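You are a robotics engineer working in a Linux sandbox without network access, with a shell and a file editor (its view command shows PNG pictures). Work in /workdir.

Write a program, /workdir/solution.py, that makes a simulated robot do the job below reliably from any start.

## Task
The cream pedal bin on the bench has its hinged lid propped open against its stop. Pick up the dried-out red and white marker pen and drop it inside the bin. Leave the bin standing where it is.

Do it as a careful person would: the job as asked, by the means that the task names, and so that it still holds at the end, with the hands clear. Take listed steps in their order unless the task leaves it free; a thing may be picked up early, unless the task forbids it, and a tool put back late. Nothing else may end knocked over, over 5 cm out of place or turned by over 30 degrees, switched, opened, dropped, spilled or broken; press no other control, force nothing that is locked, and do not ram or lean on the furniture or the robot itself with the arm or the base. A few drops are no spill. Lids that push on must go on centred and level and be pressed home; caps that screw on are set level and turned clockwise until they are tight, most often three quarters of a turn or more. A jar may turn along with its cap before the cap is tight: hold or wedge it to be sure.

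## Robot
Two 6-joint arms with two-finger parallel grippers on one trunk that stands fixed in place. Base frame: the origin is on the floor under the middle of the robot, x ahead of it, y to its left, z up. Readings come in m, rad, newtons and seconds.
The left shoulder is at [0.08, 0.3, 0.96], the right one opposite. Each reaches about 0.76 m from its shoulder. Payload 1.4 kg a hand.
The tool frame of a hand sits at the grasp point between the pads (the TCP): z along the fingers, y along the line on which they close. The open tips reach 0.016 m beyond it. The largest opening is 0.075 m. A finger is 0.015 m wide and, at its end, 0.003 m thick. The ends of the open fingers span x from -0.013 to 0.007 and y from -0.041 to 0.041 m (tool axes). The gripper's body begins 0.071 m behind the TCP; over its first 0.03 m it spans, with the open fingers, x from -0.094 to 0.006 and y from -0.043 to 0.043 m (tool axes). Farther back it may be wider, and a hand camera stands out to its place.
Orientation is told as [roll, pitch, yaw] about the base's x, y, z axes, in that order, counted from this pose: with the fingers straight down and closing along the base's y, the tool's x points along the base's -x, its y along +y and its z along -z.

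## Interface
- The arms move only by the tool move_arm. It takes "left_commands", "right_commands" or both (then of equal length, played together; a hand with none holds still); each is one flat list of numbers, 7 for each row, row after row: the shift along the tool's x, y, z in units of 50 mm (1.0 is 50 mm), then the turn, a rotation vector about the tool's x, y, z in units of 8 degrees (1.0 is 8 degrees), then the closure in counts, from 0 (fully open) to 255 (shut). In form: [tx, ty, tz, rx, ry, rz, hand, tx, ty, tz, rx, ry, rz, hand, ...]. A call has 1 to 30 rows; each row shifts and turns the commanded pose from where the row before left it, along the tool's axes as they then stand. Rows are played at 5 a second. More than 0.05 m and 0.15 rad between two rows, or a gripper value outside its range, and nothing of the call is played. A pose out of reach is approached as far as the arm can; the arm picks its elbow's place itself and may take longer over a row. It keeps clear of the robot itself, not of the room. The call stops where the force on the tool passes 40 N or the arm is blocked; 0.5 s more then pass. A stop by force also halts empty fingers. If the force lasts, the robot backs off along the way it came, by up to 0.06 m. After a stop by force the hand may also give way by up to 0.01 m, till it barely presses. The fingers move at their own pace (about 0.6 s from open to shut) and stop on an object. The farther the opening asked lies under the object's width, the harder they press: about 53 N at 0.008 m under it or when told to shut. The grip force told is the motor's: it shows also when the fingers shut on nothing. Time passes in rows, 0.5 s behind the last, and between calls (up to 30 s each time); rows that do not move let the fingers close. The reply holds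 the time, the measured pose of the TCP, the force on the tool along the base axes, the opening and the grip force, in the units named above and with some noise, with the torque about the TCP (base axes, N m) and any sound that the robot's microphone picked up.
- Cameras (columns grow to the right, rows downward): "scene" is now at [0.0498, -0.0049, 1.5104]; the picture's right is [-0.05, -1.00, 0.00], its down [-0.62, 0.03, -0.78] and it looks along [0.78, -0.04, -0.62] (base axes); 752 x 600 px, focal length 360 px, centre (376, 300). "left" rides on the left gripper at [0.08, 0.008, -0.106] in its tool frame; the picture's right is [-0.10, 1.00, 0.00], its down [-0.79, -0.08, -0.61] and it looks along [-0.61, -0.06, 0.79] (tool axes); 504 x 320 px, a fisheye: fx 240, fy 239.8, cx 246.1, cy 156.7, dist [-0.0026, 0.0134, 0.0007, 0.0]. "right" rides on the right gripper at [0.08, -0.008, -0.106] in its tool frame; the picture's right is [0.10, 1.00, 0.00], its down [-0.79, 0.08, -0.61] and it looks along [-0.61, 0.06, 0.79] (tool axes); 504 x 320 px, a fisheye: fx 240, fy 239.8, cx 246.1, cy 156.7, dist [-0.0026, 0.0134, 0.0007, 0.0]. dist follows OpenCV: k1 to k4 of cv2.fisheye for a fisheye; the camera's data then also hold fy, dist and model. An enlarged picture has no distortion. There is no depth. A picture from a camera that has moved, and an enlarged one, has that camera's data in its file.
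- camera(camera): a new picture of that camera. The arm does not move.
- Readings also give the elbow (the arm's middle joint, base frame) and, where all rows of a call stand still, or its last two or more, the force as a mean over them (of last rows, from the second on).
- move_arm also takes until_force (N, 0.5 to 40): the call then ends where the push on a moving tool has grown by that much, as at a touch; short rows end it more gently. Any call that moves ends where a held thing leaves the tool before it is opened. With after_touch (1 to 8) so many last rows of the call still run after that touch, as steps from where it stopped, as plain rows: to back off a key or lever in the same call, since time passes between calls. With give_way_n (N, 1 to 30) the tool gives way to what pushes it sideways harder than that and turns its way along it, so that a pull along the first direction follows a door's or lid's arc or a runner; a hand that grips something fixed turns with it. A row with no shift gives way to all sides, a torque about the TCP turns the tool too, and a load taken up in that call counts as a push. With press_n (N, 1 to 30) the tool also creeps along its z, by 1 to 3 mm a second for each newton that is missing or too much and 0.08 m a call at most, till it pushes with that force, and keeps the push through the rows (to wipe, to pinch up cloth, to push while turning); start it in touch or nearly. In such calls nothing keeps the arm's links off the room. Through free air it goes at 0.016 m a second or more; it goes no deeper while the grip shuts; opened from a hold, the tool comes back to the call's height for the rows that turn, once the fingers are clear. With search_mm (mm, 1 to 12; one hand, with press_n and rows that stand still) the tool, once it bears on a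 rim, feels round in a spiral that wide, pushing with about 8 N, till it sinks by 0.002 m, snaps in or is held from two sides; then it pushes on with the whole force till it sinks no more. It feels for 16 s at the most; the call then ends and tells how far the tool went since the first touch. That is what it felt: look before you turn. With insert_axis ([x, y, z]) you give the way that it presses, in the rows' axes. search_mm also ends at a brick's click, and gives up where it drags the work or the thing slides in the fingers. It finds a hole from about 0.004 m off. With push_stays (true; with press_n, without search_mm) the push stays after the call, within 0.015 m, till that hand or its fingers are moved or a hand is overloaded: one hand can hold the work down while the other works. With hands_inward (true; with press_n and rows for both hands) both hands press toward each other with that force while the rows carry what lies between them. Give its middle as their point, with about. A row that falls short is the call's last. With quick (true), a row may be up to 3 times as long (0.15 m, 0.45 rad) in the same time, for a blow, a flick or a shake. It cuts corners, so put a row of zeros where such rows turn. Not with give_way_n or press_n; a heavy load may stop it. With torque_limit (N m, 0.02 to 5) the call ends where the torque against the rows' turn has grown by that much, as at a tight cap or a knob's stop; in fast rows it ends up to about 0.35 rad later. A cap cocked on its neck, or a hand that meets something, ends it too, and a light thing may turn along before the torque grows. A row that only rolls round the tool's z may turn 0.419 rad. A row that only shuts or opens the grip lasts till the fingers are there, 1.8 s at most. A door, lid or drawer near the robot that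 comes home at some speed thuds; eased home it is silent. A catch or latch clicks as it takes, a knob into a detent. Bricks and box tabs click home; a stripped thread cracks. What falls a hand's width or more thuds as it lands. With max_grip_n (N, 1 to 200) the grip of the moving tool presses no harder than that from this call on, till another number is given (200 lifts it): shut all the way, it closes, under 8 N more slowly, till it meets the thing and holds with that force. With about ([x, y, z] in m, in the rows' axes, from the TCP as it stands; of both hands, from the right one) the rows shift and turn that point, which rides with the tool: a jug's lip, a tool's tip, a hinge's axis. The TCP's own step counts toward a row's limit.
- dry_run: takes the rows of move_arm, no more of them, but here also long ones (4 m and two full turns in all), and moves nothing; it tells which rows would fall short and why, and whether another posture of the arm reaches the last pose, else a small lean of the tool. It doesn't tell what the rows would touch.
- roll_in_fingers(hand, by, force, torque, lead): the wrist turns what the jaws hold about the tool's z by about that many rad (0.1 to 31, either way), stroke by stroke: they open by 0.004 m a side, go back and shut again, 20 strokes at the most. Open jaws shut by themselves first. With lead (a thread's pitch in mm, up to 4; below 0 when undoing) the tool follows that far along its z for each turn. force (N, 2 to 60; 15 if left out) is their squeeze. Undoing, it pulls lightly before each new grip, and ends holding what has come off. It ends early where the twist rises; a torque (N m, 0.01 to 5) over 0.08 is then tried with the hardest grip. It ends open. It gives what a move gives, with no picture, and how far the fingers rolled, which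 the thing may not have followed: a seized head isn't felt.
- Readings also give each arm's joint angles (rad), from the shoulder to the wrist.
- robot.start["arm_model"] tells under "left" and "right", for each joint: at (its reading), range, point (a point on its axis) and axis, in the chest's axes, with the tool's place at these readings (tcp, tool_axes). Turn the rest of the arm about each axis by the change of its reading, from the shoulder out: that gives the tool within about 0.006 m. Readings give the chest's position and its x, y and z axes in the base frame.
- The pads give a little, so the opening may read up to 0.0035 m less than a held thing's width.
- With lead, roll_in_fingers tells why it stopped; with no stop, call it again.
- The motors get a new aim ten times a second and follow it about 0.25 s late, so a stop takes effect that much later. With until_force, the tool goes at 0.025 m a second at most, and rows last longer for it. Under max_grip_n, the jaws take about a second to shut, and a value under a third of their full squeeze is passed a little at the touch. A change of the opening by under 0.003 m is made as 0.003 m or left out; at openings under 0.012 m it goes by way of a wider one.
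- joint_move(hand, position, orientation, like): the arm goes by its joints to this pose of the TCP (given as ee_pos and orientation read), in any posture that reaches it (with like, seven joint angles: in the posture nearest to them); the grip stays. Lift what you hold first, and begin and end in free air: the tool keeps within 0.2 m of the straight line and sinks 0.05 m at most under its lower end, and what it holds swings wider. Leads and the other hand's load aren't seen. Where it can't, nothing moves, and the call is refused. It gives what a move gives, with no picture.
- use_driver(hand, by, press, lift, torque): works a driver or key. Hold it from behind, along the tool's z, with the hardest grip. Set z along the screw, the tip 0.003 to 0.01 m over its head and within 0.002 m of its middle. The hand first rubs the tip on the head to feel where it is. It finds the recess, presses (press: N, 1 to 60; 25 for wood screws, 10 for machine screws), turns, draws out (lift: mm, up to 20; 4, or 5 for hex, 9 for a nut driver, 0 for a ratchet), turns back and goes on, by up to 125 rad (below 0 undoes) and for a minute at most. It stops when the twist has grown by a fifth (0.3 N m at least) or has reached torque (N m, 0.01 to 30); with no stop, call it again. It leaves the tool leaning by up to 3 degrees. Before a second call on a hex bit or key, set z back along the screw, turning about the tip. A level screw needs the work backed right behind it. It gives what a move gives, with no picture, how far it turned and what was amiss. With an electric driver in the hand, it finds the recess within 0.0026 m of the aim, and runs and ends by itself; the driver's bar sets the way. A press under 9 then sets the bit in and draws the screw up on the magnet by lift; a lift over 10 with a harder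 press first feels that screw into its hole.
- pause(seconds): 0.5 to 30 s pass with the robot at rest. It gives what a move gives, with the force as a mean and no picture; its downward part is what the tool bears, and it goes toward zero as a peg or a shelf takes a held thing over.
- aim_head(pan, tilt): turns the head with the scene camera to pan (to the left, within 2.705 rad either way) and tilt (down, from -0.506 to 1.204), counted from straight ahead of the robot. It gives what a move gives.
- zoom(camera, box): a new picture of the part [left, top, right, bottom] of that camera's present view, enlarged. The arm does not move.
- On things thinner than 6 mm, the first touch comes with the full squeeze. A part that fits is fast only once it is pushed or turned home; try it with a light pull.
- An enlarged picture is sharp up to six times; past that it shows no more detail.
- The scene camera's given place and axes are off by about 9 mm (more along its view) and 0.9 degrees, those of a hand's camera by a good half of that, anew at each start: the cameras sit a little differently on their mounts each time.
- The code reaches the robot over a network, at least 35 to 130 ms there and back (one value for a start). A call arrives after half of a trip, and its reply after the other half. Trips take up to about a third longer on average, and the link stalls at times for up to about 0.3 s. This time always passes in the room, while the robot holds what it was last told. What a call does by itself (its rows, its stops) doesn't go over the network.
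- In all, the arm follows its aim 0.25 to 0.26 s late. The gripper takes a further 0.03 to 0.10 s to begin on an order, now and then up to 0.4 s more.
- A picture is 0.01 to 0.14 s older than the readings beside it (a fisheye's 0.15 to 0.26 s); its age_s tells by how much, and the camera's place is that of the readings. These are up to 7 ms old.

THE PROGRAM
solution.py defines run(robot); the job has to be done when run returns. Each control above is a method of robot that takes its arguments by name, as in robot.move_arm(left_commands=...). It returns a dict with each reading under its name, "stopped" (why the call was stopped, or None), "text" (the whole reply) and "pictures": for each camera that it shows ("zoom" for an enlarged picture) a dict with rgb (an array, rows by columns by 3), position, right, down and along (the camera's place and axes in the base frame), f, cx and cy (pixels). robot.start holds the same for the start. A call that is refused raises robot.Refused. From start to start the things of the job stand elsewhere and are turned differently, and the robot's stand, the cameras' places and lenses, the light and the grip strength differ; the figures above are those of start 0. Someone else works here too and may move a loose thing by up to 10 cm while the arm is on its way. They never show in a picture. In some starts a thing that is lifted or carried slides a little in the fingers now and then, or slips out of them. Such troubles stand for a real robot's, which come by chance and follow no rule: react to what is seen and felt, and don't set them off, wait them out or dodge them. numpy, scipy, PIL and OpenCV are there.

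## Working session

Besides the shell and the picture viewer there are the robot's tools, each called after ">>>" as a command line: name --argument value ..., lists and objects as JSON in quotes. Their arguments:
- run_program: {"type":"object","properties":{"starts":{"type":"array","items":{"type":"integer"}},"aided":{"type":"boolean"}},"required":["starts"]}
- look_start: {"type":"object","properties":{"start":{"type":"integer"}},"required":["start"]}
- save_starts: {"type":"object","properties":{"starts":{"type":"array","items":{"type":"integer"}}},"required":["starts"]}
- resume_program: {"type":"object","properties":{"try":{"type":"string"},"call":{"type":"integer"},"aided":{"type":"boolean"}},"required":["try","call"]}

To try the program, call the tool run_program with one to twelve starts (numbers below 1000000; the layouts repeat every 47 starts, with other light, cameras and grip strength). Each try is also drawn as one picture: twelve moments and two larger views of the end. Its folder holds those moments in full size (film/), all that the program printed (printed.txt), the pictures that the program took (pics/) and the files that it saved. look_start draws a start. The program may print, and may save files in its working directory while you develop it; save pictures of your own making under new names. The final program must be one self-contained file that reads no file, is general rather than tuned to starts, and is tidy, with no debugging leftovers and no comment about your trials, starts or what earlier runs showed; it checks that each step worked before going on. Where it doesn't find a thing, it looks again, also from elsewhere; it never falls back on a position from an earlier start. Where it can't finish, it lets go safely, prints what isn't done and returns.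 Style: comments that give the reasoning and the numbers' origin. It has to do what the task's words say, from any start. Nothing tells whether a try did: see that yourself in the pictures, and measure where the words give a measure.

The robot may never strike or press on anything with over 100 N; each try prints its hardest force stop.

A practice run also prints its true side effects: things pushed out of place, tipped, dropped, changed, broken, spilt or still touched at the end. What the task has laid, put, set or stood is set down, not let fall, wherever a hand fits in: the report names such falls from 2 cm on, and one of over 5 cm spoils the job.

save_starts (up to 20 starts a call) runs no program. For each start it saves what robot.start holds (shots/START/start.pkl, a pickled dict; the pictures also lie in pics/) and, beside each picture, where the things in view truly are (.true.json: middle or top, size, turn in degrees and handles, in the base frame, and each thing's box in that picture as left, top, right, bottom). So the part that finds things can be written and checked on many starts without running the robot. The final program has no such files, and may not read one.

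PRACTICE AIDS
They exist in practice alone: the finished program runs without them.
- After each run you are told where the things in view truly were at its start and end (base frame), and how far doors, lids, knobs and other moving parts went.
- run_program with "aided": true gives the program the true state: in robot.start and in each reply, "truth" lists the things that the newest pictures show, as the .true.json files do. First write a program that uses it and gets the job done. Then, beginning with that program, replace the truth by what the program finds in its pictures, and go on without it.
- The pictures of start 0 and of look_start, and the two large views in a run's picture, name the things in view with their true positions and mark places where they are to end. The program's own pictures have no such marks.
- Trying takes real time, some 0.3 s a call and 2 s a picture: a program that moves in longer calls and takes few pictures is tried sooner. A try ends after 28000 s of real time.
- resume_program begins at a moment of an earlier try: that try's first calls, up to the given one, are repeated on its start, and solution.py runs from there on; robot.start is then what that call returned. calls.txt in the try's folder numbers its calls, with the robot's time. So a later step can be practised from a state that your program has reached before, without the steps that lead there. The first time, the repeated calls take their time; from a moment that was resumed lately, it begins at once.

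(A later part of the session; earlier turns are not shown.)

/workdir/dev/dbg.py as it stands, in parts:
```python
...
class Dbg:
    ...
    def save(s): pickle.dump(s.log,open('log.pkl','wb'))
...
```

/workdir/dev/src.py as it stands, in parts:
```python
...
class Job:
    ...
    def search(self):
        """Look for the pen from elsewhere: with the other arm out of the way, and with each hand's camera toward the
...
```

>>> run_program --starts '[4731,4732,4734,4735,4736,4738,4739,4741,4743,4745,4746,4740]' --aided false

```text
start 4731: the program ran to its end; ended at 73 s after 41 calls; force stops 0; side effects: none; picture: runs/038_start4731/film.png
truly, at the start (base frame, m): marker pen middle [0.644, 0.1, 0.869], turned 70.0 degrees; pedal bin middle [0.671, -0.175, 1.032], turned -90.0 degrees; pedal middle [0.521, -0.175, 0.899], turned to -0.0 degrees (shut 0.0, open 6.0); rubber stamp middle [0.631, 0.245, 0.899], turned -90.0 degrees; cash drawer middle [0.667, 0.07, 0.749], slid to 0.0 (shut 0.0, open 0.27); left bench cupboard door middle [0.549, -0.391, 0.486], turned to 0.0 degrees (shut 0.0, open 108.0); butter cracker box middle [0.828, 0.307, 0.966], turned 84.0 degrees
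truly, at the end (base frame, m): marker pen middle [0.64, -0.151, 0.893], turned 142.0 degrees; pedal bin middle [0.671, -0.175, 1.032], turned -90.0 degrees; pedal middle [0.521, -0.175, 0.899], turned to -0.0 degrees (shut 0.0, open 6.0); left bench cupboard door middle [0.549, -0.391, 0.486], turned to 0.0 degrees (shut 0.0, open 108.0)
truly, parts that move: pedal turns from 0 (shut) to 6 (open) degrees: -0 at the start, -0 to -0 on the way, -0 at the end; cash drawer slides from 0 (shut) to 270 (open) mm: 0 at the start, 0 to 0 on the way, 0 at the end; left bench cupboard door turns from 0 (shut) to 108 (open) degrees: 0 at the start, 0 to 0 on the way, 0 at the end; flap turns from 0 (shut) to 170 (open) degrees: -0 at the start, -0 to -0 on the way, -0 at the end; flap turns from 0 (shut) to 170 (open) degrees: -0 at the start, -0 to -0 on the way, -0 at the end; flap turns from 0 (shut) to 170 (open) degrees: -0 at the start, -0 to -0 on the way, -0 at the end; flap turns from 0 (shut) to 170 (open) degrees: -0 at the start, -0 to -0 on the way, -0 at the end; void key slides from 0 (shut) to 3 (open) mm: -0 at the start, -0 to -0 on the way, -0 at the end
Starting afresh: the arm was stopped (stopped in row 5 (left hand): the held thing left the tool; the commanded pose is now the measured one).
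The pen is in the bin.

start 4732: the program ran to its end; ended at 46 s after 28 calls; force stops 0; side effects: none; picture: runs/038_start4732/film.png
truly, at the start (base frame, m): marker pen middle [0.631, 0.231, 0.869], turned 31.0 degrees; pedal bin middle [0.671, -0.075, 1.032], turned -90.0 degrees; rubber stamp middle [0.631, 0.345, 0.899], turned -90.0 degrees; pedal middle [0.521, -0.075, 0.899], turned to -0.0 degrees (shut 0.0, open 6.0); cash drawer middle [0.667, 0.17, 0.749], slid to 0.0 (shut 0.0, open 0.27); left bench cupboard door middle [0.549, -0.291, 0.486], turned to 0.0 degrees (shut 0.0, open 108.0); chicken cracker box middle [0.824, 0.205, 0.927], turned 95.0 degrees
truly, at the end (base frame, m): marker pen middle [0.7, -0.108, 0.893], turned -34.0 degrees; pedal bin middle [0.671, -0.075, 1.032], turned -90.0 degrees; pedal middle [0.521, -0.075, 0.899], turned to -0.0 degrees (shut 0.0, open 6.0); rubber stamp middle [0.631, 0.345, 0.899], turned -90.0 degrees; left bench cupboard door middle [0.549, -0.291, 0.486], turned to 0.0 degrees (shut 0.0, open 108.0)
truly, parts that move: pedal turns from 0 (shut) to 6 (open) degrees: -0 at the start, -0 to -0 on the way, -0 at the end; cash drawer slides from 0 (shut) to 270 (open) mm: 0 at the start, 0 to 0 on the way, 0 at the end; left bench cupboard door turns from 0 (shut) to 108 (open) degrees: 0 at the start, 0 to 0 on the way, 0 at the end; flap turns from 0 (shut) to 170 (open) degrees: -0 at the start, -0 to -0 on the way, -0 at the end; flap turns from 0 (shut) to 170 (open) degrees: -0 at the start, -0 to -0 on the way, -0 at the end; flap turns from 0 (shut) to 170 (open) degrees: -0 at the start, -0 to -0 on the way, -0 at the end; flap turns from 0 (shut) to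 170 (open) degrees: -0 at the start, -0 to -0 on the way, -0 at the end; void key slides from 0 (shut) to 3 (open) mm: -0 at the start, -0 to -0 on the way, -0 at the end
The pen is in the bin.

start 4734: the program ran to its end; ended at 48 s after 27 calls; force stops 0; side effects: none; picture: runs/038_start4734/film.png
truly, at the start (base frame, m): marker pen middle [0.465, 0.101, 0.869], turned -155.0 degrees; pedal bin middle [0.571, -0.175, 1.032], turned -90.0 degrees; rubber stamp middle [0.531, 0.245, 0.899], turned -90.0 degrees; pedal middle [0.421, -0.175, 0.899], turned to -0.0 degrees (shut 0.0, open 6.0); cash drawer middle [0.567, 0.07, 0.749], slid to 0.0 (shut 0.0, open 0.27); butter cracker box middle [0.728, 0.307, 0.966], turned 84.0 degrees; flap middle [0.728, 0.307, 1.072], turned to -0.0 degrees (shut 0.0, open 170.0); chicken cracker box middle [0.724, 0.105, 0.927], turned 95.0 degrees; flap middle [0.724, 0.105, 0.994], turned to -0.0 degrees (shut 0.0, open 170.0); saltine cracker box middle [0.766, 0.459, 0.983], turned -89.0 degrees; top bench drawer unit drawer middle [0.658, 0.59, 0.736], slid to 0.0 (shut 0.0, open 0.495); graham cracker box middle [0.818, 0.277, 0.955], turned 94.0 degrees; left bench cupboard door middle [0.449, -0.391, 0.486], turned to 0.0 degrees (shut 0.0, open 108.0)
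truly, at the end (base frame, m): marker pen middle [0.586, -0.195, 0.893], turned 133.0 degrees; pedal bin middle [0.571, -0.175, 1.032], turned -90.0 degrees; pedal middle [0.421, -0.175, 0.899], turned to -0.0 degrees (shut 0.0, open 6.0); rubber stamp middle [0.531, 0.245, 0.899], turned -90.0 degrees; left bench cupboard door middle [0.449, -0.391, 0.486], turned to 0.0 degrees (shut 0.0, open 108.0); top bench drawer unit drawer middle [0.658, 0.59, 0.736], slid to 0.0 (shut 0.0, open 0.495)
truly, parts that move: pedal turns from 0 (shut) to 6 (open) degrees: -0 at the start, -0 to -0 on the way, -0 at the end; cash drawer slides from 0 (shut) to 270 (open) mm: 0 at the start, 0 to 0 on the way, 0 at the end; flap turns from 0 (shut) to 170 (open) degrees: -0 at the start, -0 to -0 on the way, -0 at the end; flap turns from 0 (shut) to 170 (open) degrees: -0 at the start, -0 to -0 on the way, -0 at the end; top bench drawer unit drawer slides from 0 (shut) to 495 (open) mm: 0 at the start, 0 to 0 on the way, 0 at the end; left bench cupboard door turns from 0 (shut) to 108 (open) degrees: 0 at the start, 0 to 0 on the way, 0 at the end; flap turns from 0 (shut) to 170 (open) degrees: -0 at the start, -0 to -0 on the way, -0 at the end; flap turns from 0 (shut) to 170 (open) degrees: -0 at the start, -0 to -0 on the way, -0 at the end
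The pen is in the bin.

start 4735: the program ran to its end; ended at 64 s after 35 calls; force stops 0; side effects: none; picture: runs/038_start4735/film.png
truly, at the start (base frame, m): marker pen middle [0.623, 0.164, 0.869], turned -75.0 degrees; pedal bin middle [0.671, -0.125, 1.032], turned -90.0 degrees; pedal middle [0.521, -0.125, 0.899], turned to -0.0 degrees (shut 0.0, open 6.0); rubber stamp middle [0.631, 0.295, 0.899], turned -90.0 degrees; cash drawer middle [0.667, 0.12, 0.749], slid to 0.0 (shut 0.0, open 0.27); left bench cupboard door middle [0.549, -0.341, 0.486], turned to 0.0 degrees (shut 0.0, open 108.0); butter cracker box middle [0.828, 0.357, 0.966], turned 84.0 degrees
truly, at the end (base frame, m): marker pen middle [0.599, -0.091, 0.946], turned -10.0 degrees; pedal bin middle [0.671, -0.125, 1.032], turned -90.0 degrees; pedal middle [0.521, -0.125, 0.899], turned to -0.0 degrees (shut 0.0, open 6.0); left bench cupboard door middle [0.549, -0.341, 0.486], turned to 0.0 degrees (shut 0.0, open 108.0); rubber stamp middle [0.631, 0.295, 0.899], turned -90.0 degrees
truly, parts that move: pedal turns from 0 (shut) to 6 (open) degrees: -0 at the start, -0 to -0 on the way, -0 at the end; cash drawer slides from 0 (shut) to 270 (open) mm: 0 at the start, 0 to 0 on the way, 0 at the end; left bench cupboard door turns from 0 (shut) to 108 (open) degrees: 0 at the start, 0 to 0 on the way, 0 at the end; flap turns from 0 (shut) to 170 (open) degrees: -0 at the start, -0 to -0 on the way, -0 at the end; flap turns from 0 (shut) to 170 (open) degrees: -0 at the start, -0 to -0 on the way, -0 at the end; flap turns from 0 (shut) to 170 (open) degrees: -0 at the start, -0 to -0 on the way, -0 at the end; flap turns from 0 (shut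) to 170 (open) degrees: -0 at the start, -0 to -0 on the way, -0 at the end; flap turns from 0 (shut) to 170 (open) degrees: -0 at the start, -0 to -0 on the way, -0 at the end
Starting afresh: the pen is no longer where it was seen.
The pen is in the bin.

start 4736: the program ran to its end; ended at 67 s after 39 calls; force stops 0; side effects: none; picture: runs/038_start4736/film.png
truly, at the start (base frame, m): marker pen middle [0.507, 0.255, 0.869], turned -140.0 degrees; pedal bin middle [0.59, -0.068, 1.032], turned -95.0 degrees; rubber stamp middle [0.581, 0.395, 0.899], turned -90.0 degrees; pedal middle [0.44, -0.056, 0.899], turned to -0.0 degrees (shut 0.0, open 6.0); cash drawer middle [0.617, 0.22, 0.749], slid to 0.0 (shut 0.0, open 0.27); chicken cracker box middle [0.774, 0.255, 0.927], turned 95.0 degrees; flap middle [0.774, 0.255, 0.994], turned to -0.0 degrees (shut 0.0, open 170.0); left bench cupboard door middle [0.499, -0.241, 0.486], turned to 0.0 degrees (shut 0.0, open 108.0); butter cracker box middle [0.778, 0.457, 0.966], turned 84.0 degrees; ink pad lid middle [0.783, -0.125, 0.876], turned to -0.0 degrees (shut 0.0, open 180.0); ink pad middle [0.784, -0.125, 0.865], turned -90.0 degrees; stock card middle [0.825, -0.26, 0.86], turned -93.0 degrees
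truly, at the end (base frame, m): marker pen middle [0.631, -0.09, 0.893], turned 151.0 degrees; pedal bin middle [0.59, -0.068, 1.032], turned -94.0 degrees; pedal middle [0.44, -0.056, 0.899], turned to -0.0 degrees (shut 0.0, open 6.0); rubber stamp middle [0.581, 0.395, 0.899], turned -90.0 degrees; left bench cupboard door middle [0.499, -0.241, 0.486], turned to 0.0 degrees (shut 0.0, open 108.0); bench scale tare button middle [0.764, -0.505, 0.879], slid to -0.0 (shut 0.0, open 0.002); stock card middle [0.825, -0.26, 0.86], turned -93.0 degrees
truly, parts that move: pedal turns from 0 (shut) to 6 (open) degrees: -0 at the start, -0 to -0 on the way, -0 at the end; cash drawer slides from 0 (shut) to 270 (open) mm: 0 at the start, 0 to 0 on the way, 0 at the end; flap turns from 0 (shut) to 170 (open) degrees: -0 at the start, -0 to -0 on the way, -0 at the end; left bench cupboard door turns from 0 (shut) to 108 (open) degrees: 0 at the start, 0 to 0 on the way, 0 at the end; ink pad lid turns from 0 (shut) to 180 (open) degrees: -0 at the start, -0 to -0 on the way, -0 at the end; flap turns from 0 (shut) to 170 (open) degrees: -0 at the start, -0 to -0 on the way, -0 at the end; flap turns from 0 (shut) to 170 (open) degrees: -0 at the start, -0 to -0 on the way, -0 at the end; flap turns from 0 (shut) to 170 (open) degrees: -0 at the start, -0 to -0 on the way, -0 at the end
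Starting afresh: the arm was stopped (stopped in row 10 (left hand): the held thing left the tool; the commanded pose is now the measured one).
The pen is in the bin.

start 4738: the program ran to its end; ended at 65 s after 38 calls; force stops 0; side effects: none; picture: runs/038_start4738/film.png
truly, at the start (base frame, m): marker pen middle [0.553, 0.071, 0.869], turned -43.0 degrees; pedal bin middle [0.671, -0.175, 1.032], turned -90.0 degrees; pedal middle [0.521, -0.175, 0.899], turned to -0.0 degrees (shut 0.0, open 6.0); rubber stamp middle [0.631, 0.245, 0.899], turned -90.0 degrees; cash drawer middle [0.667, 0.07, 0.749], slid to 0.0 (shut 0.0, open 0.27); left bench cupboard door middle [0.549, -0.391, 0.486], turned to 0.0 degrees (shut 0.0, open 108.0); butter cracker box middle [0.828, 0.307, 0.966], turned 84.0 degrees
truly, at the end (base frame, m): marker pen middle [0.678, -0.171, 0.893], turned -32.0 degrees; pedal bin middle [0.671, -0.175, 1.032], turned -90.0 degrees; pedal middle [0.521, -0.175, 0.899], turned to -0.0 degrees (shut 0.0, open 6.0); left bench cupboard door middle [0.549, -0.391, 0.486], turned to 0.0 degrees (shut 0.0, open 108.0)
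truly, parts that move: pedal turns from 0 (shut) to 6 (open) degrees: -0 at the start, -0 to -0 on the way, -0 at the end; cash drawer slides from 0 (shut) to 270 (open) mm: 0 at the start, 0 to 0 on the way, 0 at the end; left bench cupboard door turns from 0 (shut) to 108 (open) degrees: 0 at the start, 0 to 0 on the way, 0 at the end; flap turns from 0 (shut) to 170 (open) degrees: -0 at the start, -0 to -0 on the way, -0 at the end; flap turns from 0 (shut) to 170 (open) degrees: -0 at the start, -0 to -0 on the way, -0 at the end; flap turns from 0 (shut) to 170 (open) degrees: -0 at the start, -0 to -0 on the way, -0 at the end; flap turns from 0 (shut) to 170 (open) degrees: -0 at the start, -0 to -0 on the way, -0 at the end; void key slides from 0 (shut) to 3 (open) mm: -0 at the start, -0 to -0 on the way, -0 at the end
Starting afresh: the pen is no longer where it was seen.
The pen is in the bin.

start 4739: the program ran to its end; ended at 64 s after 36 calls; force stops 0; side effects: none; picture: runs/038_start4739/film.png
truly, at the start (base frame, m): marker pen middle [0.476, 0.12, 0.869], turned -16.0 degrees; pedal bin middle [0.534, -0.114, 1.032], turned -85.0 degrees; rubber stamp middle [0.531, 0.345, 0.899], turned -90.0 degrees; pedal middle [0.384, -0.126, 0.899], turned to -0.0 degrees (shut 0.0, open 6.0); cash drawer middle [0.567, 0.17, 0.749], slid to 0.0 (shut 0.0, open 0.27); chicken cracker box middle [0.724, 0.205, 0.927], turned 95.0 degrees; butter cracker box middle [0.728, 0.407, 0.966], turned 84.0 degrees; flap middle [0.724, 0.205, 0.994], turned to -0.0 degrees (shut 0.0, open 170.0); ink pad lid middle [0.733, -0.175, 0.876], turned to -0.0 degrees (shut 0.0, open 180.0); ink pad middle [0.734, -0.175, 0.865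], turned -90.0 degrees; stock card middle [0.775, -0.31, 0.86], turned -93.0 degrees; flap middle [0.728, 0.407, 1.072], turned to -0.0 degrees (shut 0.0, open 170.0); coin middle [0.72, -0.06, 0.861], turned 60.0 degrees; left bench cupboard door middle [0.449, -0.291, 0.486], turned to 0.0 degrees (shut 0.0, open 108.0); bench scale tare button middle [0.714, -0.555, 0.879], slid to -0.0 (shut 0.0, open 0.002); coin middle [0.755, -0.085, 0.861], turned 110.0 degrees
truly, at the end (base frame, m): marker pen middle [0.561, -0.13, 0.893], turned -43.0 degrees; pedal bin middle [0.534, -0.114, 1.032], turned -85.0 degrees; pedal middle [0.384, -0.126, 0.899], turned to -0.0 degrees (shut 0.0, open 6.0); rubber stamp middle [0.531, 0.345, 0.899], turned -90.0 degrees; stock card middle [0.775, -0.31, 0.86], turned -93.0 degrees; left bench cupboard door middle [0.449, -0.291, 0.486], turned to 0.0 degrees (shut 0.0, open 108.0); bench scale tare button middle [0.714, -0.555, 0.879], slid to -0.0 (shut 0.0, open 0.002)
truly, parts that move: pedal turns from 0 (shut) to 6 (open) degrees: -0 at the start, -0 to -0 on the way, -0 at the end; cash drawer slides from 0 (shut) to 270 (open) mm: 0 at the start, 0 to 0 on the way, 0 at the end; flap turns from 0 (shut) to 170 (open) degrees: -0 at the start, -0 to -0 on the way, -0 at the end; ink pad lid turns from 0 (shut) to 180 (open) degrees: -0 at the start, -0 to -0 on the way, -0 at the end; flap turns from 0 (shut) to 170 (open) degrees: -0 at the start, -0 to -0 on the way, -0 at the end; left bench cupboard door turns from 0 (shut) to 108 (open) degrees: 0 at the start, 0 to 0 on the way, 0 at the end; bench scale tare button slides from 0 (shut) to 2 (open) mm: -0 at the start, -0 to -0 on the way, -0 at the end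; flap turns from 0 (shut) to 170 (open) degrees: -0 at the start, -0 to -0 on the way, -0 at the end
Starting afresh: the pen is no longer where it was seen.
The pen is in the bin.

start 4741: the program ran to its end; ended at 49 s after 29 calls; force stops 0; side effects: none; picture: runs/038_start4741/film.png
truly, at the start (base frame, m): marker pen middle [0.549, 0.096, 0.869], turned -49.0 degrees; pedal bin middle [0.621, -0.175, 1.032], turned -90.0 degrees; pedal middle [0.471, -0.175, 0.899], turned to -0.0 degrees (shut 0.0, open 6.0); rubber stamp middle [0.581, 0.245, 0.899], turned -90.0 degrees; cash drawer middle [0.617, 0.07, 0.749], slid to 0.0 (shut 0.0, open 0.27); butter cracker box middle [0.778, 0.307, 0.966], turned 84.0 degrees; flap middle [0.778, 0.307, 1.072], turned to -0.0 degrees (shut 0.0, open 170.0); left bench cupboard door middle [0.499, -0.391, 0.486], turned to 0.0 degrees (shut 0.0, open 108.0); chicken cracker box middle [0.774, 0.105, 0.927], turned 95.0 degrees; flap middle [0.774, 0.105, 0.994], turned to -0.0 degrees (shut 0.0, open 170.0); stock card middle [0.825, -0.41, 0.86], turned -93.0 degrees; top bench drawer unit drawer middle [0.708, 0.59, 0.736], slid to 0.0 (shut 0.0, open 0.495)
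truly, at the end (base frame, m): marker pen middle [0.637, -0.18, 0.893], turned -28.0 degrees; pedal bin middle [0.621, -0.175, 1.032], turned -90.0 degrees; pedal middle [0.471, -0.175, 0.899], turned to -0.0 degrees (shut 0.0, open 6.0); left bench cupboard door middle [0.499, -0.391, 0.486], turned to 0.0 degrees (shut 0.0, open 108.0); rubber stamp middle [0.581, 0.245, 0.899], turned -90.0 degrees; stock card middle [0.825, -0.41, 0.86], turned -93.0 degrees; cash drawer middle [0.617, 0.07, 0.749], slid to 0.0 (shut 0.0, open 0.27)
truly, parts that move: pedal turns from 0 (shut) to 6 (open) degrees: -0 at the start, -0 to -0 on the way, -0 at the end; cash drawer slides from 0 (shut) to 270 (open) mm: 0 at the start, 0 to 0 on the way, 0 at the end; flap turns from 0 (shut) to 170 (open) degrees: -0 at the start, -0 to -0 on the way, -0 at the end; left bench cupboard door turns from 0 (shut) to 108 (open) degrees: 0 at the start, 0 to 0 on the way, 0 at the end; flap turns from 0 (shut) to 170 (open) degrees: -0 at the start, -0 to -0 on the way, -0 at the end; top bench drawer unit drawer slides from 0 (shut) to 495 (open) mm: 0 at the start, 0 to 0 on the way, 0 at the end; flap turns from 0 (shut) to 170 (open) degrees: -0 at the start, -0 to -0 on the way, -0 at the end; void key slides from 0 (shut) to 3 (open) mm: -0 at the start, -0 to -0 on the way, -0 at the end
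The pen is in the bin.

start 4743: the program ran to its end; ended at 46 s after 27 calls; force stops 0; side effects: none; picture: runs/038_start4743/film.png
truly, at the start (base frame, m): marker pen middle [0.542, 0.006, 0.869], turned 111.0 degrees; pedal bin middle [0.596, -0.211, 1.032], turned -94.0 degrees; pedal middle [0.446, -0.2, 0.899], turned to -0.0 degrees (shut 0.0, open 6.0); rubber stamp middle [0.581, 0.245, 0.899], turned -90.0 degrees; cash drawer middle [0.617, 0.07, 0.749], slid to 0.0 (shut 0.0, open 0.27); butter cracker box middle [0.778, 0.307, 0.966], turned 84.0 degrees; chicken cracker box middle [0.774, 0.105, 0.927], turned 95.0 degrees; flap middle [0.778, 0.307, 1.072], turned to -0.0 degrees (shut 0.0, open 170.0); flap middle [0.774, 0.105, 0.994], turned to -0.0 degrees (shut 0.0, open 170.0)
truly, at the end (base frame, m): marker pen middle [0.608, -0.212, 0.893], turned 145.0 degrees; pedal bin middle [0.596, -0.211, 1.032], turned -94.0 degrees; pedal middle [0.446, -0.2, 0.899], turned to -0.0 degrees (shut 0.0, open 6.0); rubber stamp middle [0.581, 0.245, 0.899], turned -90.0 degrees
truly, parts that move: pedal turns from 0 (shut) to 6 (open) degrees: -0 at the start, -0 to -0 on the way, -0 at the end; cash drawer slides from 0 (shut) to 270 (open) mm: 0 at the start, 0 to 0 on the way, 0 at the end; flap turns from 0 (shut) to 170 (open) degrees: -0 at the start, -0 to -0 on the way, -0 at the end; flap turns from 0 (shut) to 170 (open) degrees: -0 at the start, -0 to -0 on the way, -0 at the end; flap turns from 0 (shut) to 170 (open) degrees: -0 at the start, -0 to -0 on the way, -0 at the end; ink pad lid turns from 0 (shut) to 180 (open) degrees: -0 at the start, -0 to -0 on the way, -0 at the end; void key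 slides from 0 (shut) to 3 (open) mm: -0 at the start, -0 to -0 on the way, -0 at the end; clear key slides from 0 (shut) to 3 (open) mm: -0 at the start, -0 to -0 on the way, -0 at the end
The pen is in the bin.

start 4745: the program ran to its end; ended at 76 s after 40 calls; force stops 0; side effects: none; picture: runs/038_start4745/film.png
truly, at the start (base frame, m): marker pen middle [0.58, 0.137, 0.869], turned 72.0 degrees; pedal bin middle [0.671, -0.125, 1.032], turned -90.0 degrees; pedal middle [0.521, -0.125, 0.899], turned to -0.0 degrees (shut 0.0, open 6.0); rubber stamp middle [0.631, 0.295, 0.899], turned -90.0 degrees; cash drawer middle [0.667, 0.12, 0.749], slid to 0.0 (shut 0.0, open 0.27); left bench cupboard door middle [0.549, -0.341, 0.486], turned to 0.0 degrees (shut 0.0, open 108.0); butter cracker box middle [0.828, 0.357, 0.966], turned 84.0 degrees
truly, at the end (base frame, m): marker pen middle [0.704, -0.159, 0.893], turned 145.0 degrees; pedal bin middle [0.671, -0.125, 1.032], turned -90.0 degrees; pedal middle [0.521, -0.125, 0.899], turned to -0.0 degrees (shut 0.0, open 6.0); left bench cupboard door middle [0.549, -0.341, 0.486], turned to 0.0 degrees (shut 0.0, open 108.0); rubber stamp middle [0.631, 0.295, 0.899], turned -90.0 degrees
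truly, parts that move: pedal turns from 0 (shut) to 6 (open) degrees: -0 at the start, -0 to -0 on the way, -0 at the end; cash drawer slides from 0 (shut) to 270 (open) mm: 0 at the start, 0 to 0 on the way, 0 at the end; left bench cupboard door turns from 0 (shut) to 108 (open) degrees: 0 at the start, 0 to 0 on the way, 0 at the end; flap turns from 0 (shut) to 170 (open) degrees: -0 at the start, -0 to -0 on the way, -0 at the end; flap turns from 0 (shut) to 170 (open) degrees: -0 at the start, -0 to -0 on the way, -0 at the end; flap turns from 0 (shut) to 170 (open) degrees: -0 at the start, -0 to -0 on the way, -0 at the end; flap turns from 0 (shut) to 170 (open) degrees: -0 at the start, -0 to -0 on the way, -0 at the end; void key slides from 0 (shut) to 3 (open) mm: -0 at the start, -0 to -0 on the way, -0 at the end
Starting afresh: the arm was stopped (stopped in row 17 (left hand): the held thing left the tool; the commanded pose is now the measured one).
The pen is in the bin.

start 4746: the program ran to its end; ended at 45 s after 26 calls; force stops 0; side effects: none; picture: runs/038_start4746/film.png
truly, at the start (base frame, m): marker pen middle [0.468, 0.231, 0.869], turned 16.0 degrees; pedal bin middle [0.571, -0.075, 1.032], turned -90.0 degrees; pedal middle [0.421, -0.075, 0.899], turned to -0.0 degrees (shut 0.0, open 6.0); cash drawer middle [0.567, 0.17, 0.749], slid to 0.0 (shut 0.0, open 0.27); chicken cracker box middle [0.724, 0.205, 0.927], turned 95.0 degrees; butter cracker box middle [0.728, 0.407, 0.966], turned 84.0 degrees; flap middle [0.724, 0.205, 0.994], turned to -0.0 degrees (shut 0.0, open 170.0); stock card middle [0.775, -0.31, 0.86], turned -93.0 degrees; flap middle [0.728, 0.407, 1.072], turned to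 -0.0 degrees (shut 0.0, open 170.0); left bench cupboard door middle [0.449, -0.291, 0.486], turned to 0.0 degrees (shut 0.0, open 108.0); bench scale tare button middle [0.714, -0.555, 0.879], slid to -0.0 (shut 0.0, open 0.002); graham cracker box middle [0.818, 0.377, 0.955], turned 94.0 degrees
truly, at the end (base frame, m): marker pen middle [0.613, -0.096, 0.893], turned -32.0 degrees; pedal bin middle [0.571, -0.075, 1.032], turned -90.0 degrees; pedal middle [0.421, -0.075, 0.899], turned to -0.0 degrees (shut 0.0, open 6.0); rubber stamp middle [0.531, 0.345, 0.899], turned -90.0 degrees; stock card middle [0.775, -0.31, 0.86], turned -93.0 degrees; left bench cupboard door middle [0.449, -0.291, 0.486], turned to 0.0 degrees (shut 0.0, open 108.0); bench scale tare button middle [0.714, -0.555, 0.879], slid to -0.0 (shut 0.0, open 0.002); butter cracker box middle [0.728, 0.407, 0.966], turned 84.0 degrees; flap middle [0.728, 0.407, 1.072], turned to -0.0 degrees (shut 0.0, open 170.0)
truly, parts that move: pedal turns from 0 (shut) to 6 (open) degrees: -0 at the start, -0 to -0 on the way, -0 at the end; cash drawer slides from 0 (shut) to 270 (open) mm: 0 at the start, 0 to 0 on the way, 0 at the end; flap turns from 0 (shut) to 170 (open) degrees: -0 at the start, -0 to -0 on the way, -0 at the end; flap turns from 0 (shut) to 170 (open) degrees: -0 at the start, -0 to -0 on the way, -0 at the end; left bench cupboard door turns from 0 (shut) to 108 (open) degrees: 0 at the start, 0 to 0 on the way, 0 at the end; bench scale tare button slides from 0 (shut) to 2 (open) mm: -0 at the start, -0 to -0 on the way, -0 at the end; flap turns from 0 (shut) to 170 (open) degrees: -0 at the start, -0 to -0 on the way, -0 at the end; flap turns from 0 (shut) to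 170 (open) degrees: -0 at the start, -0 to -0 on the way, -0 at the end
The pen is in the bin.

start 4740: the program ran to its end; ended at 53 s after 32 calls; force stops 0; side effects: none; picture: runs/038_start4740/film.png
truly, at the start (base frame, m): marker pen middle [0.517, 0.083, 0.869], turned 26.0 degrees; pedal bin middle [0.6, -0.116, 1.032], turned -86.0 degrees; pedal middle [0.45, -0.126, 0.899], turned to -0.0 degrees (shut 0.0, open 6.0); rubber stamp middle [0.581, 0.295, 0.899], turned -90.0 degrees; cash drawer middle [0.617, 0.12, 0.749], slid to 0.0 (shut 0.0, open 0.27); butter cracker box middle [0.778, 0.357, 0.966], turned 84.0 degrees; chicken cracker box middle [0.774, 0.155, 0.927], turned 95.0 degrees; left bench cupboard door middle [0.499, -0.341, 0.486], turned to 0.0 degrees (shut 0.0, open 108.0); flap middle [0.774, 0.155, 0.994], turned to -0.0 degrees (shut 0.0, open 170.0); flap middle [0.778, 0.357, 1.072], turned to -0.0 degrees (shut 0.0, open 170.0); stock card middle [0.825, -0.36, 0.86], turned -93.0 degrees
truly, at the end (base frame, m): marker pen middle [0.617, -0.139, 0.893], turned -40.0 degrees; pedal bin middle [0.6, -0.116, 1.032], turned -86.0 degrees; pedal middle [0.45, -0.126, 0.899], turned to -0.0 degrees (shut 0.0, open 6.0); rubber stamp middle [0.581, 0.295, 0.899], turned -90.0 degrees; left bench cupboard door middle [0.499, -0.341, 0.486], turned to 0.0 degrees (shut 0.0, open 108.0); stock card middle [0.825, -0.36, 0.86], turned -93.0 degrees
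truly, parts that move: pedal turns from 0 (shut) to 6 (open) degrees: -0 at the start, -0 to -0 on the way, -0 at the end; cash drawer slides from 0 (shut) to 270 (open) mm: 0 at the start, 0 to 0 on the way, 0 at the end; left bench cupboard door turns from 0 (shut) to 108 (open) degrees: 0 at the start, 0 to 0 on the way, 0 at the end; flap turns from 0 (shut) to 170 (open) degrees: -0 at the start, -0 to -0 on the way, -0 at the end; flap turns from 0 (shut) to 170 (open) degrees: -0 at the start, -0 to -0 on the way, -0 at the end; flap turns from 0 (shut) to 170 (open) degrees: -0 at the start, -0 to -0 on the way, -0 at the end; void key slides from 0 (shut) to 3 (open) mm: -0 at the start, -0 to -0 on the way, -0 at the end; pedal bin lid turns from 0 (shut) to 94 (open) degrees: 94 at the start, 94 to 94 on the way, 94 at the end
The pen is in the bin.
```

```bash
cd /workdir && grep -v DBG dev/src.py | diff - solution.py && echo "clean build unchanged"
echo tries: $(ls -d runs/03[5-8]_* | wc -l)
echo "slips: $(cat runs/03[5-8]_*/printed.txt | grep -c 'left the tool') in $(grep -l 'left the tool' runs/03[5-8]_*/printed.txt | wc -l) tries"
echo "pen elsewhere: $(cat runs/03[5-8]_*/printed.txt | grep -c 'no longer where') in $(grep -l 'no longer where' runs/03[5-8]_*/printed.txt | wc -l) tries"
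cat runs/03[5-8]_*/printed.txt | sed -E 's/row [0-9]+/row N/' | sort | uniq -c
python -c "
import glob,re
s=[int(re.search(r'start(\d+)',d)[1]) for d in glob.glob('runs/03[5-8]_*')]
print(len({x%47 for x in s}),'layouts')"
grep -n -E '\bopen\(|np\.load|imread|pickle|truth|import ' solution.py
```

```text
clean build unchanged
tries: 48
slips: 9 in 7 tries
pen elsewhere: 13 in 13 tries
      9 Starting afresh: the arm was stopped (stopped in row N (left hand): the held thing left the tool; the commanded pose is now the measured one).
     13 Starting afresh: the pen is no longer where it was seen.
     48 The pen is in the bin.
47 layouts
14:import copy
15:import itertools
17:import cv2
18:import numpy as np
19:from scipy import ndimage
20:from scipy.optimize import least_squares
21:from scipy.spatial.transform import Rotation
```

View /workdir/runs/038_start4736/film.png

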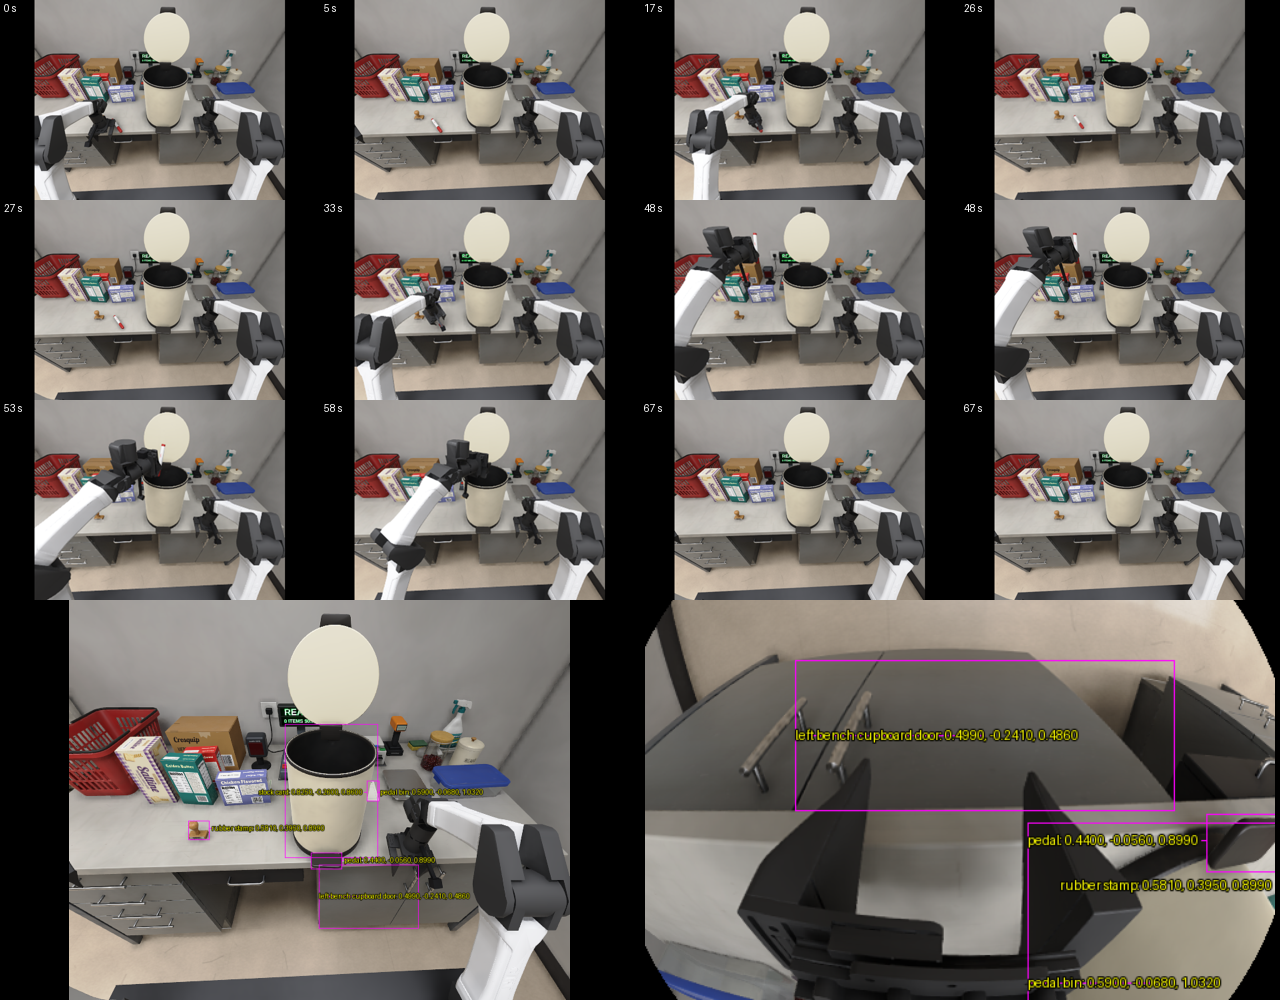

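```bash
cd /workdir && for d in $(grep -l 'left the tool' runs/03[5-8]_*/printed.txt | xargs -n1 dirname); do echo "$d: $(awk '{printf "%s", ($4=="move_arm"?"m":$4=="camera"?"c":$4=="zoom"?"z":$4=="joint_move"?"J":"?")}' $d/calls.txt)"; done
python - <<'EOF'
from PIL import Image
ims=[Image.open(f'runs/{n}/film.png').crop((0,0,1280,600)) for n in ('038_start4731','038_start4745')]
o=Image.new('RGB',(1280,1200))
for i,m in enumerate(ims): o.paste(m,(0,600*i))
o.save('dev/slips_a.png')
ims=[Image.open(f'runs/{n}/film.png').crop((0,0,1280,600)) for n in ('035_start959','035_start973','036_start1414')]
o=Image.new('RGB',(1280,1800))
for i,m in enumerate(ims): o.paste(m,(0,600*i))
o.save('dev/slips_b.png')
EOF
```

```text
runs/035_start950: mmcmcmcmmmmcmccmmJczzmcmcmcmmmcmcmcmmmmmmmJcmcmcmmmmmcmccmcmcmmmmczz
runs/035_start959: mmcmcmcmmcmcmcmmmmmmJcmcmcmmmmmcmccmcmcmcmmmmmczz
runs/035_start973: mmcmcmcmmcmcmcmmmmmcmmJcmcmcmmmmcmccmcmcmcmmmmczz
runs/036_start1414: mmcmcmcmmmmcmmJcmcmcmmmmcmccmmJcmcmcmmmmcmccmcmcmmmmmczz
runs/038_start4731: mmcmcmcmmmmmmJcmcmcmmmmcmccmcmcmcmmmmmczz
runs/038_start4736: mmcmcmcmmmmmmJcmcmcmmmmmcmccmcmcmmmmczz
runs/038_start4745: mmcmcmcmmmmcmmJcmcmcmmmmcmccmcmcmmmmmczz
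```

View /workdir/dev/slips_a.png

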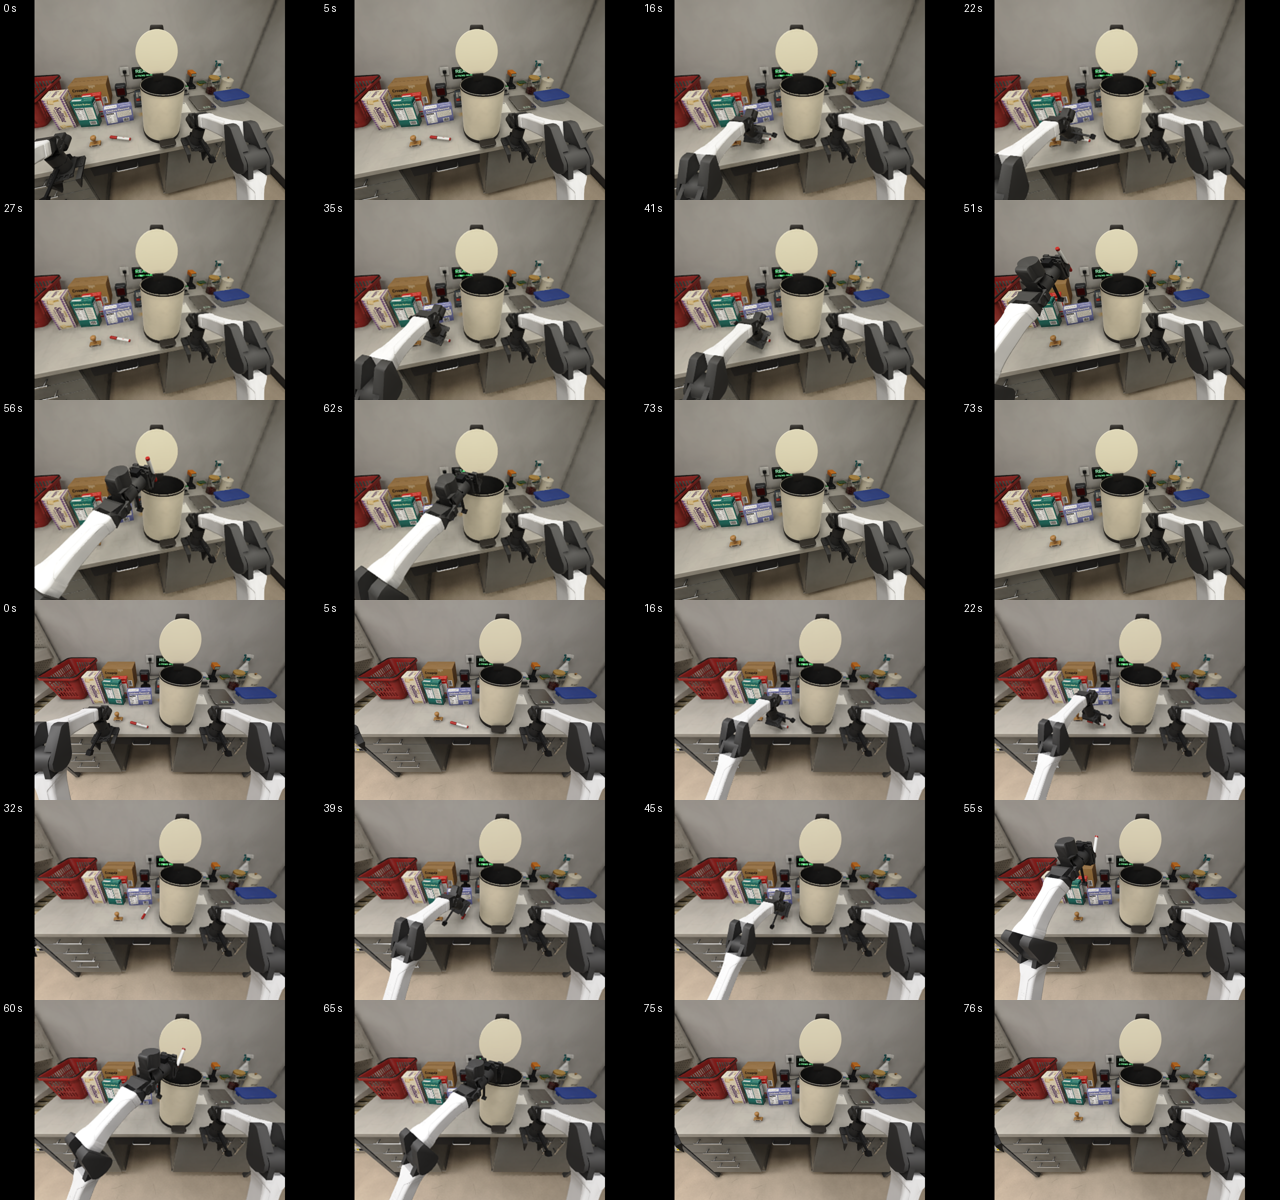

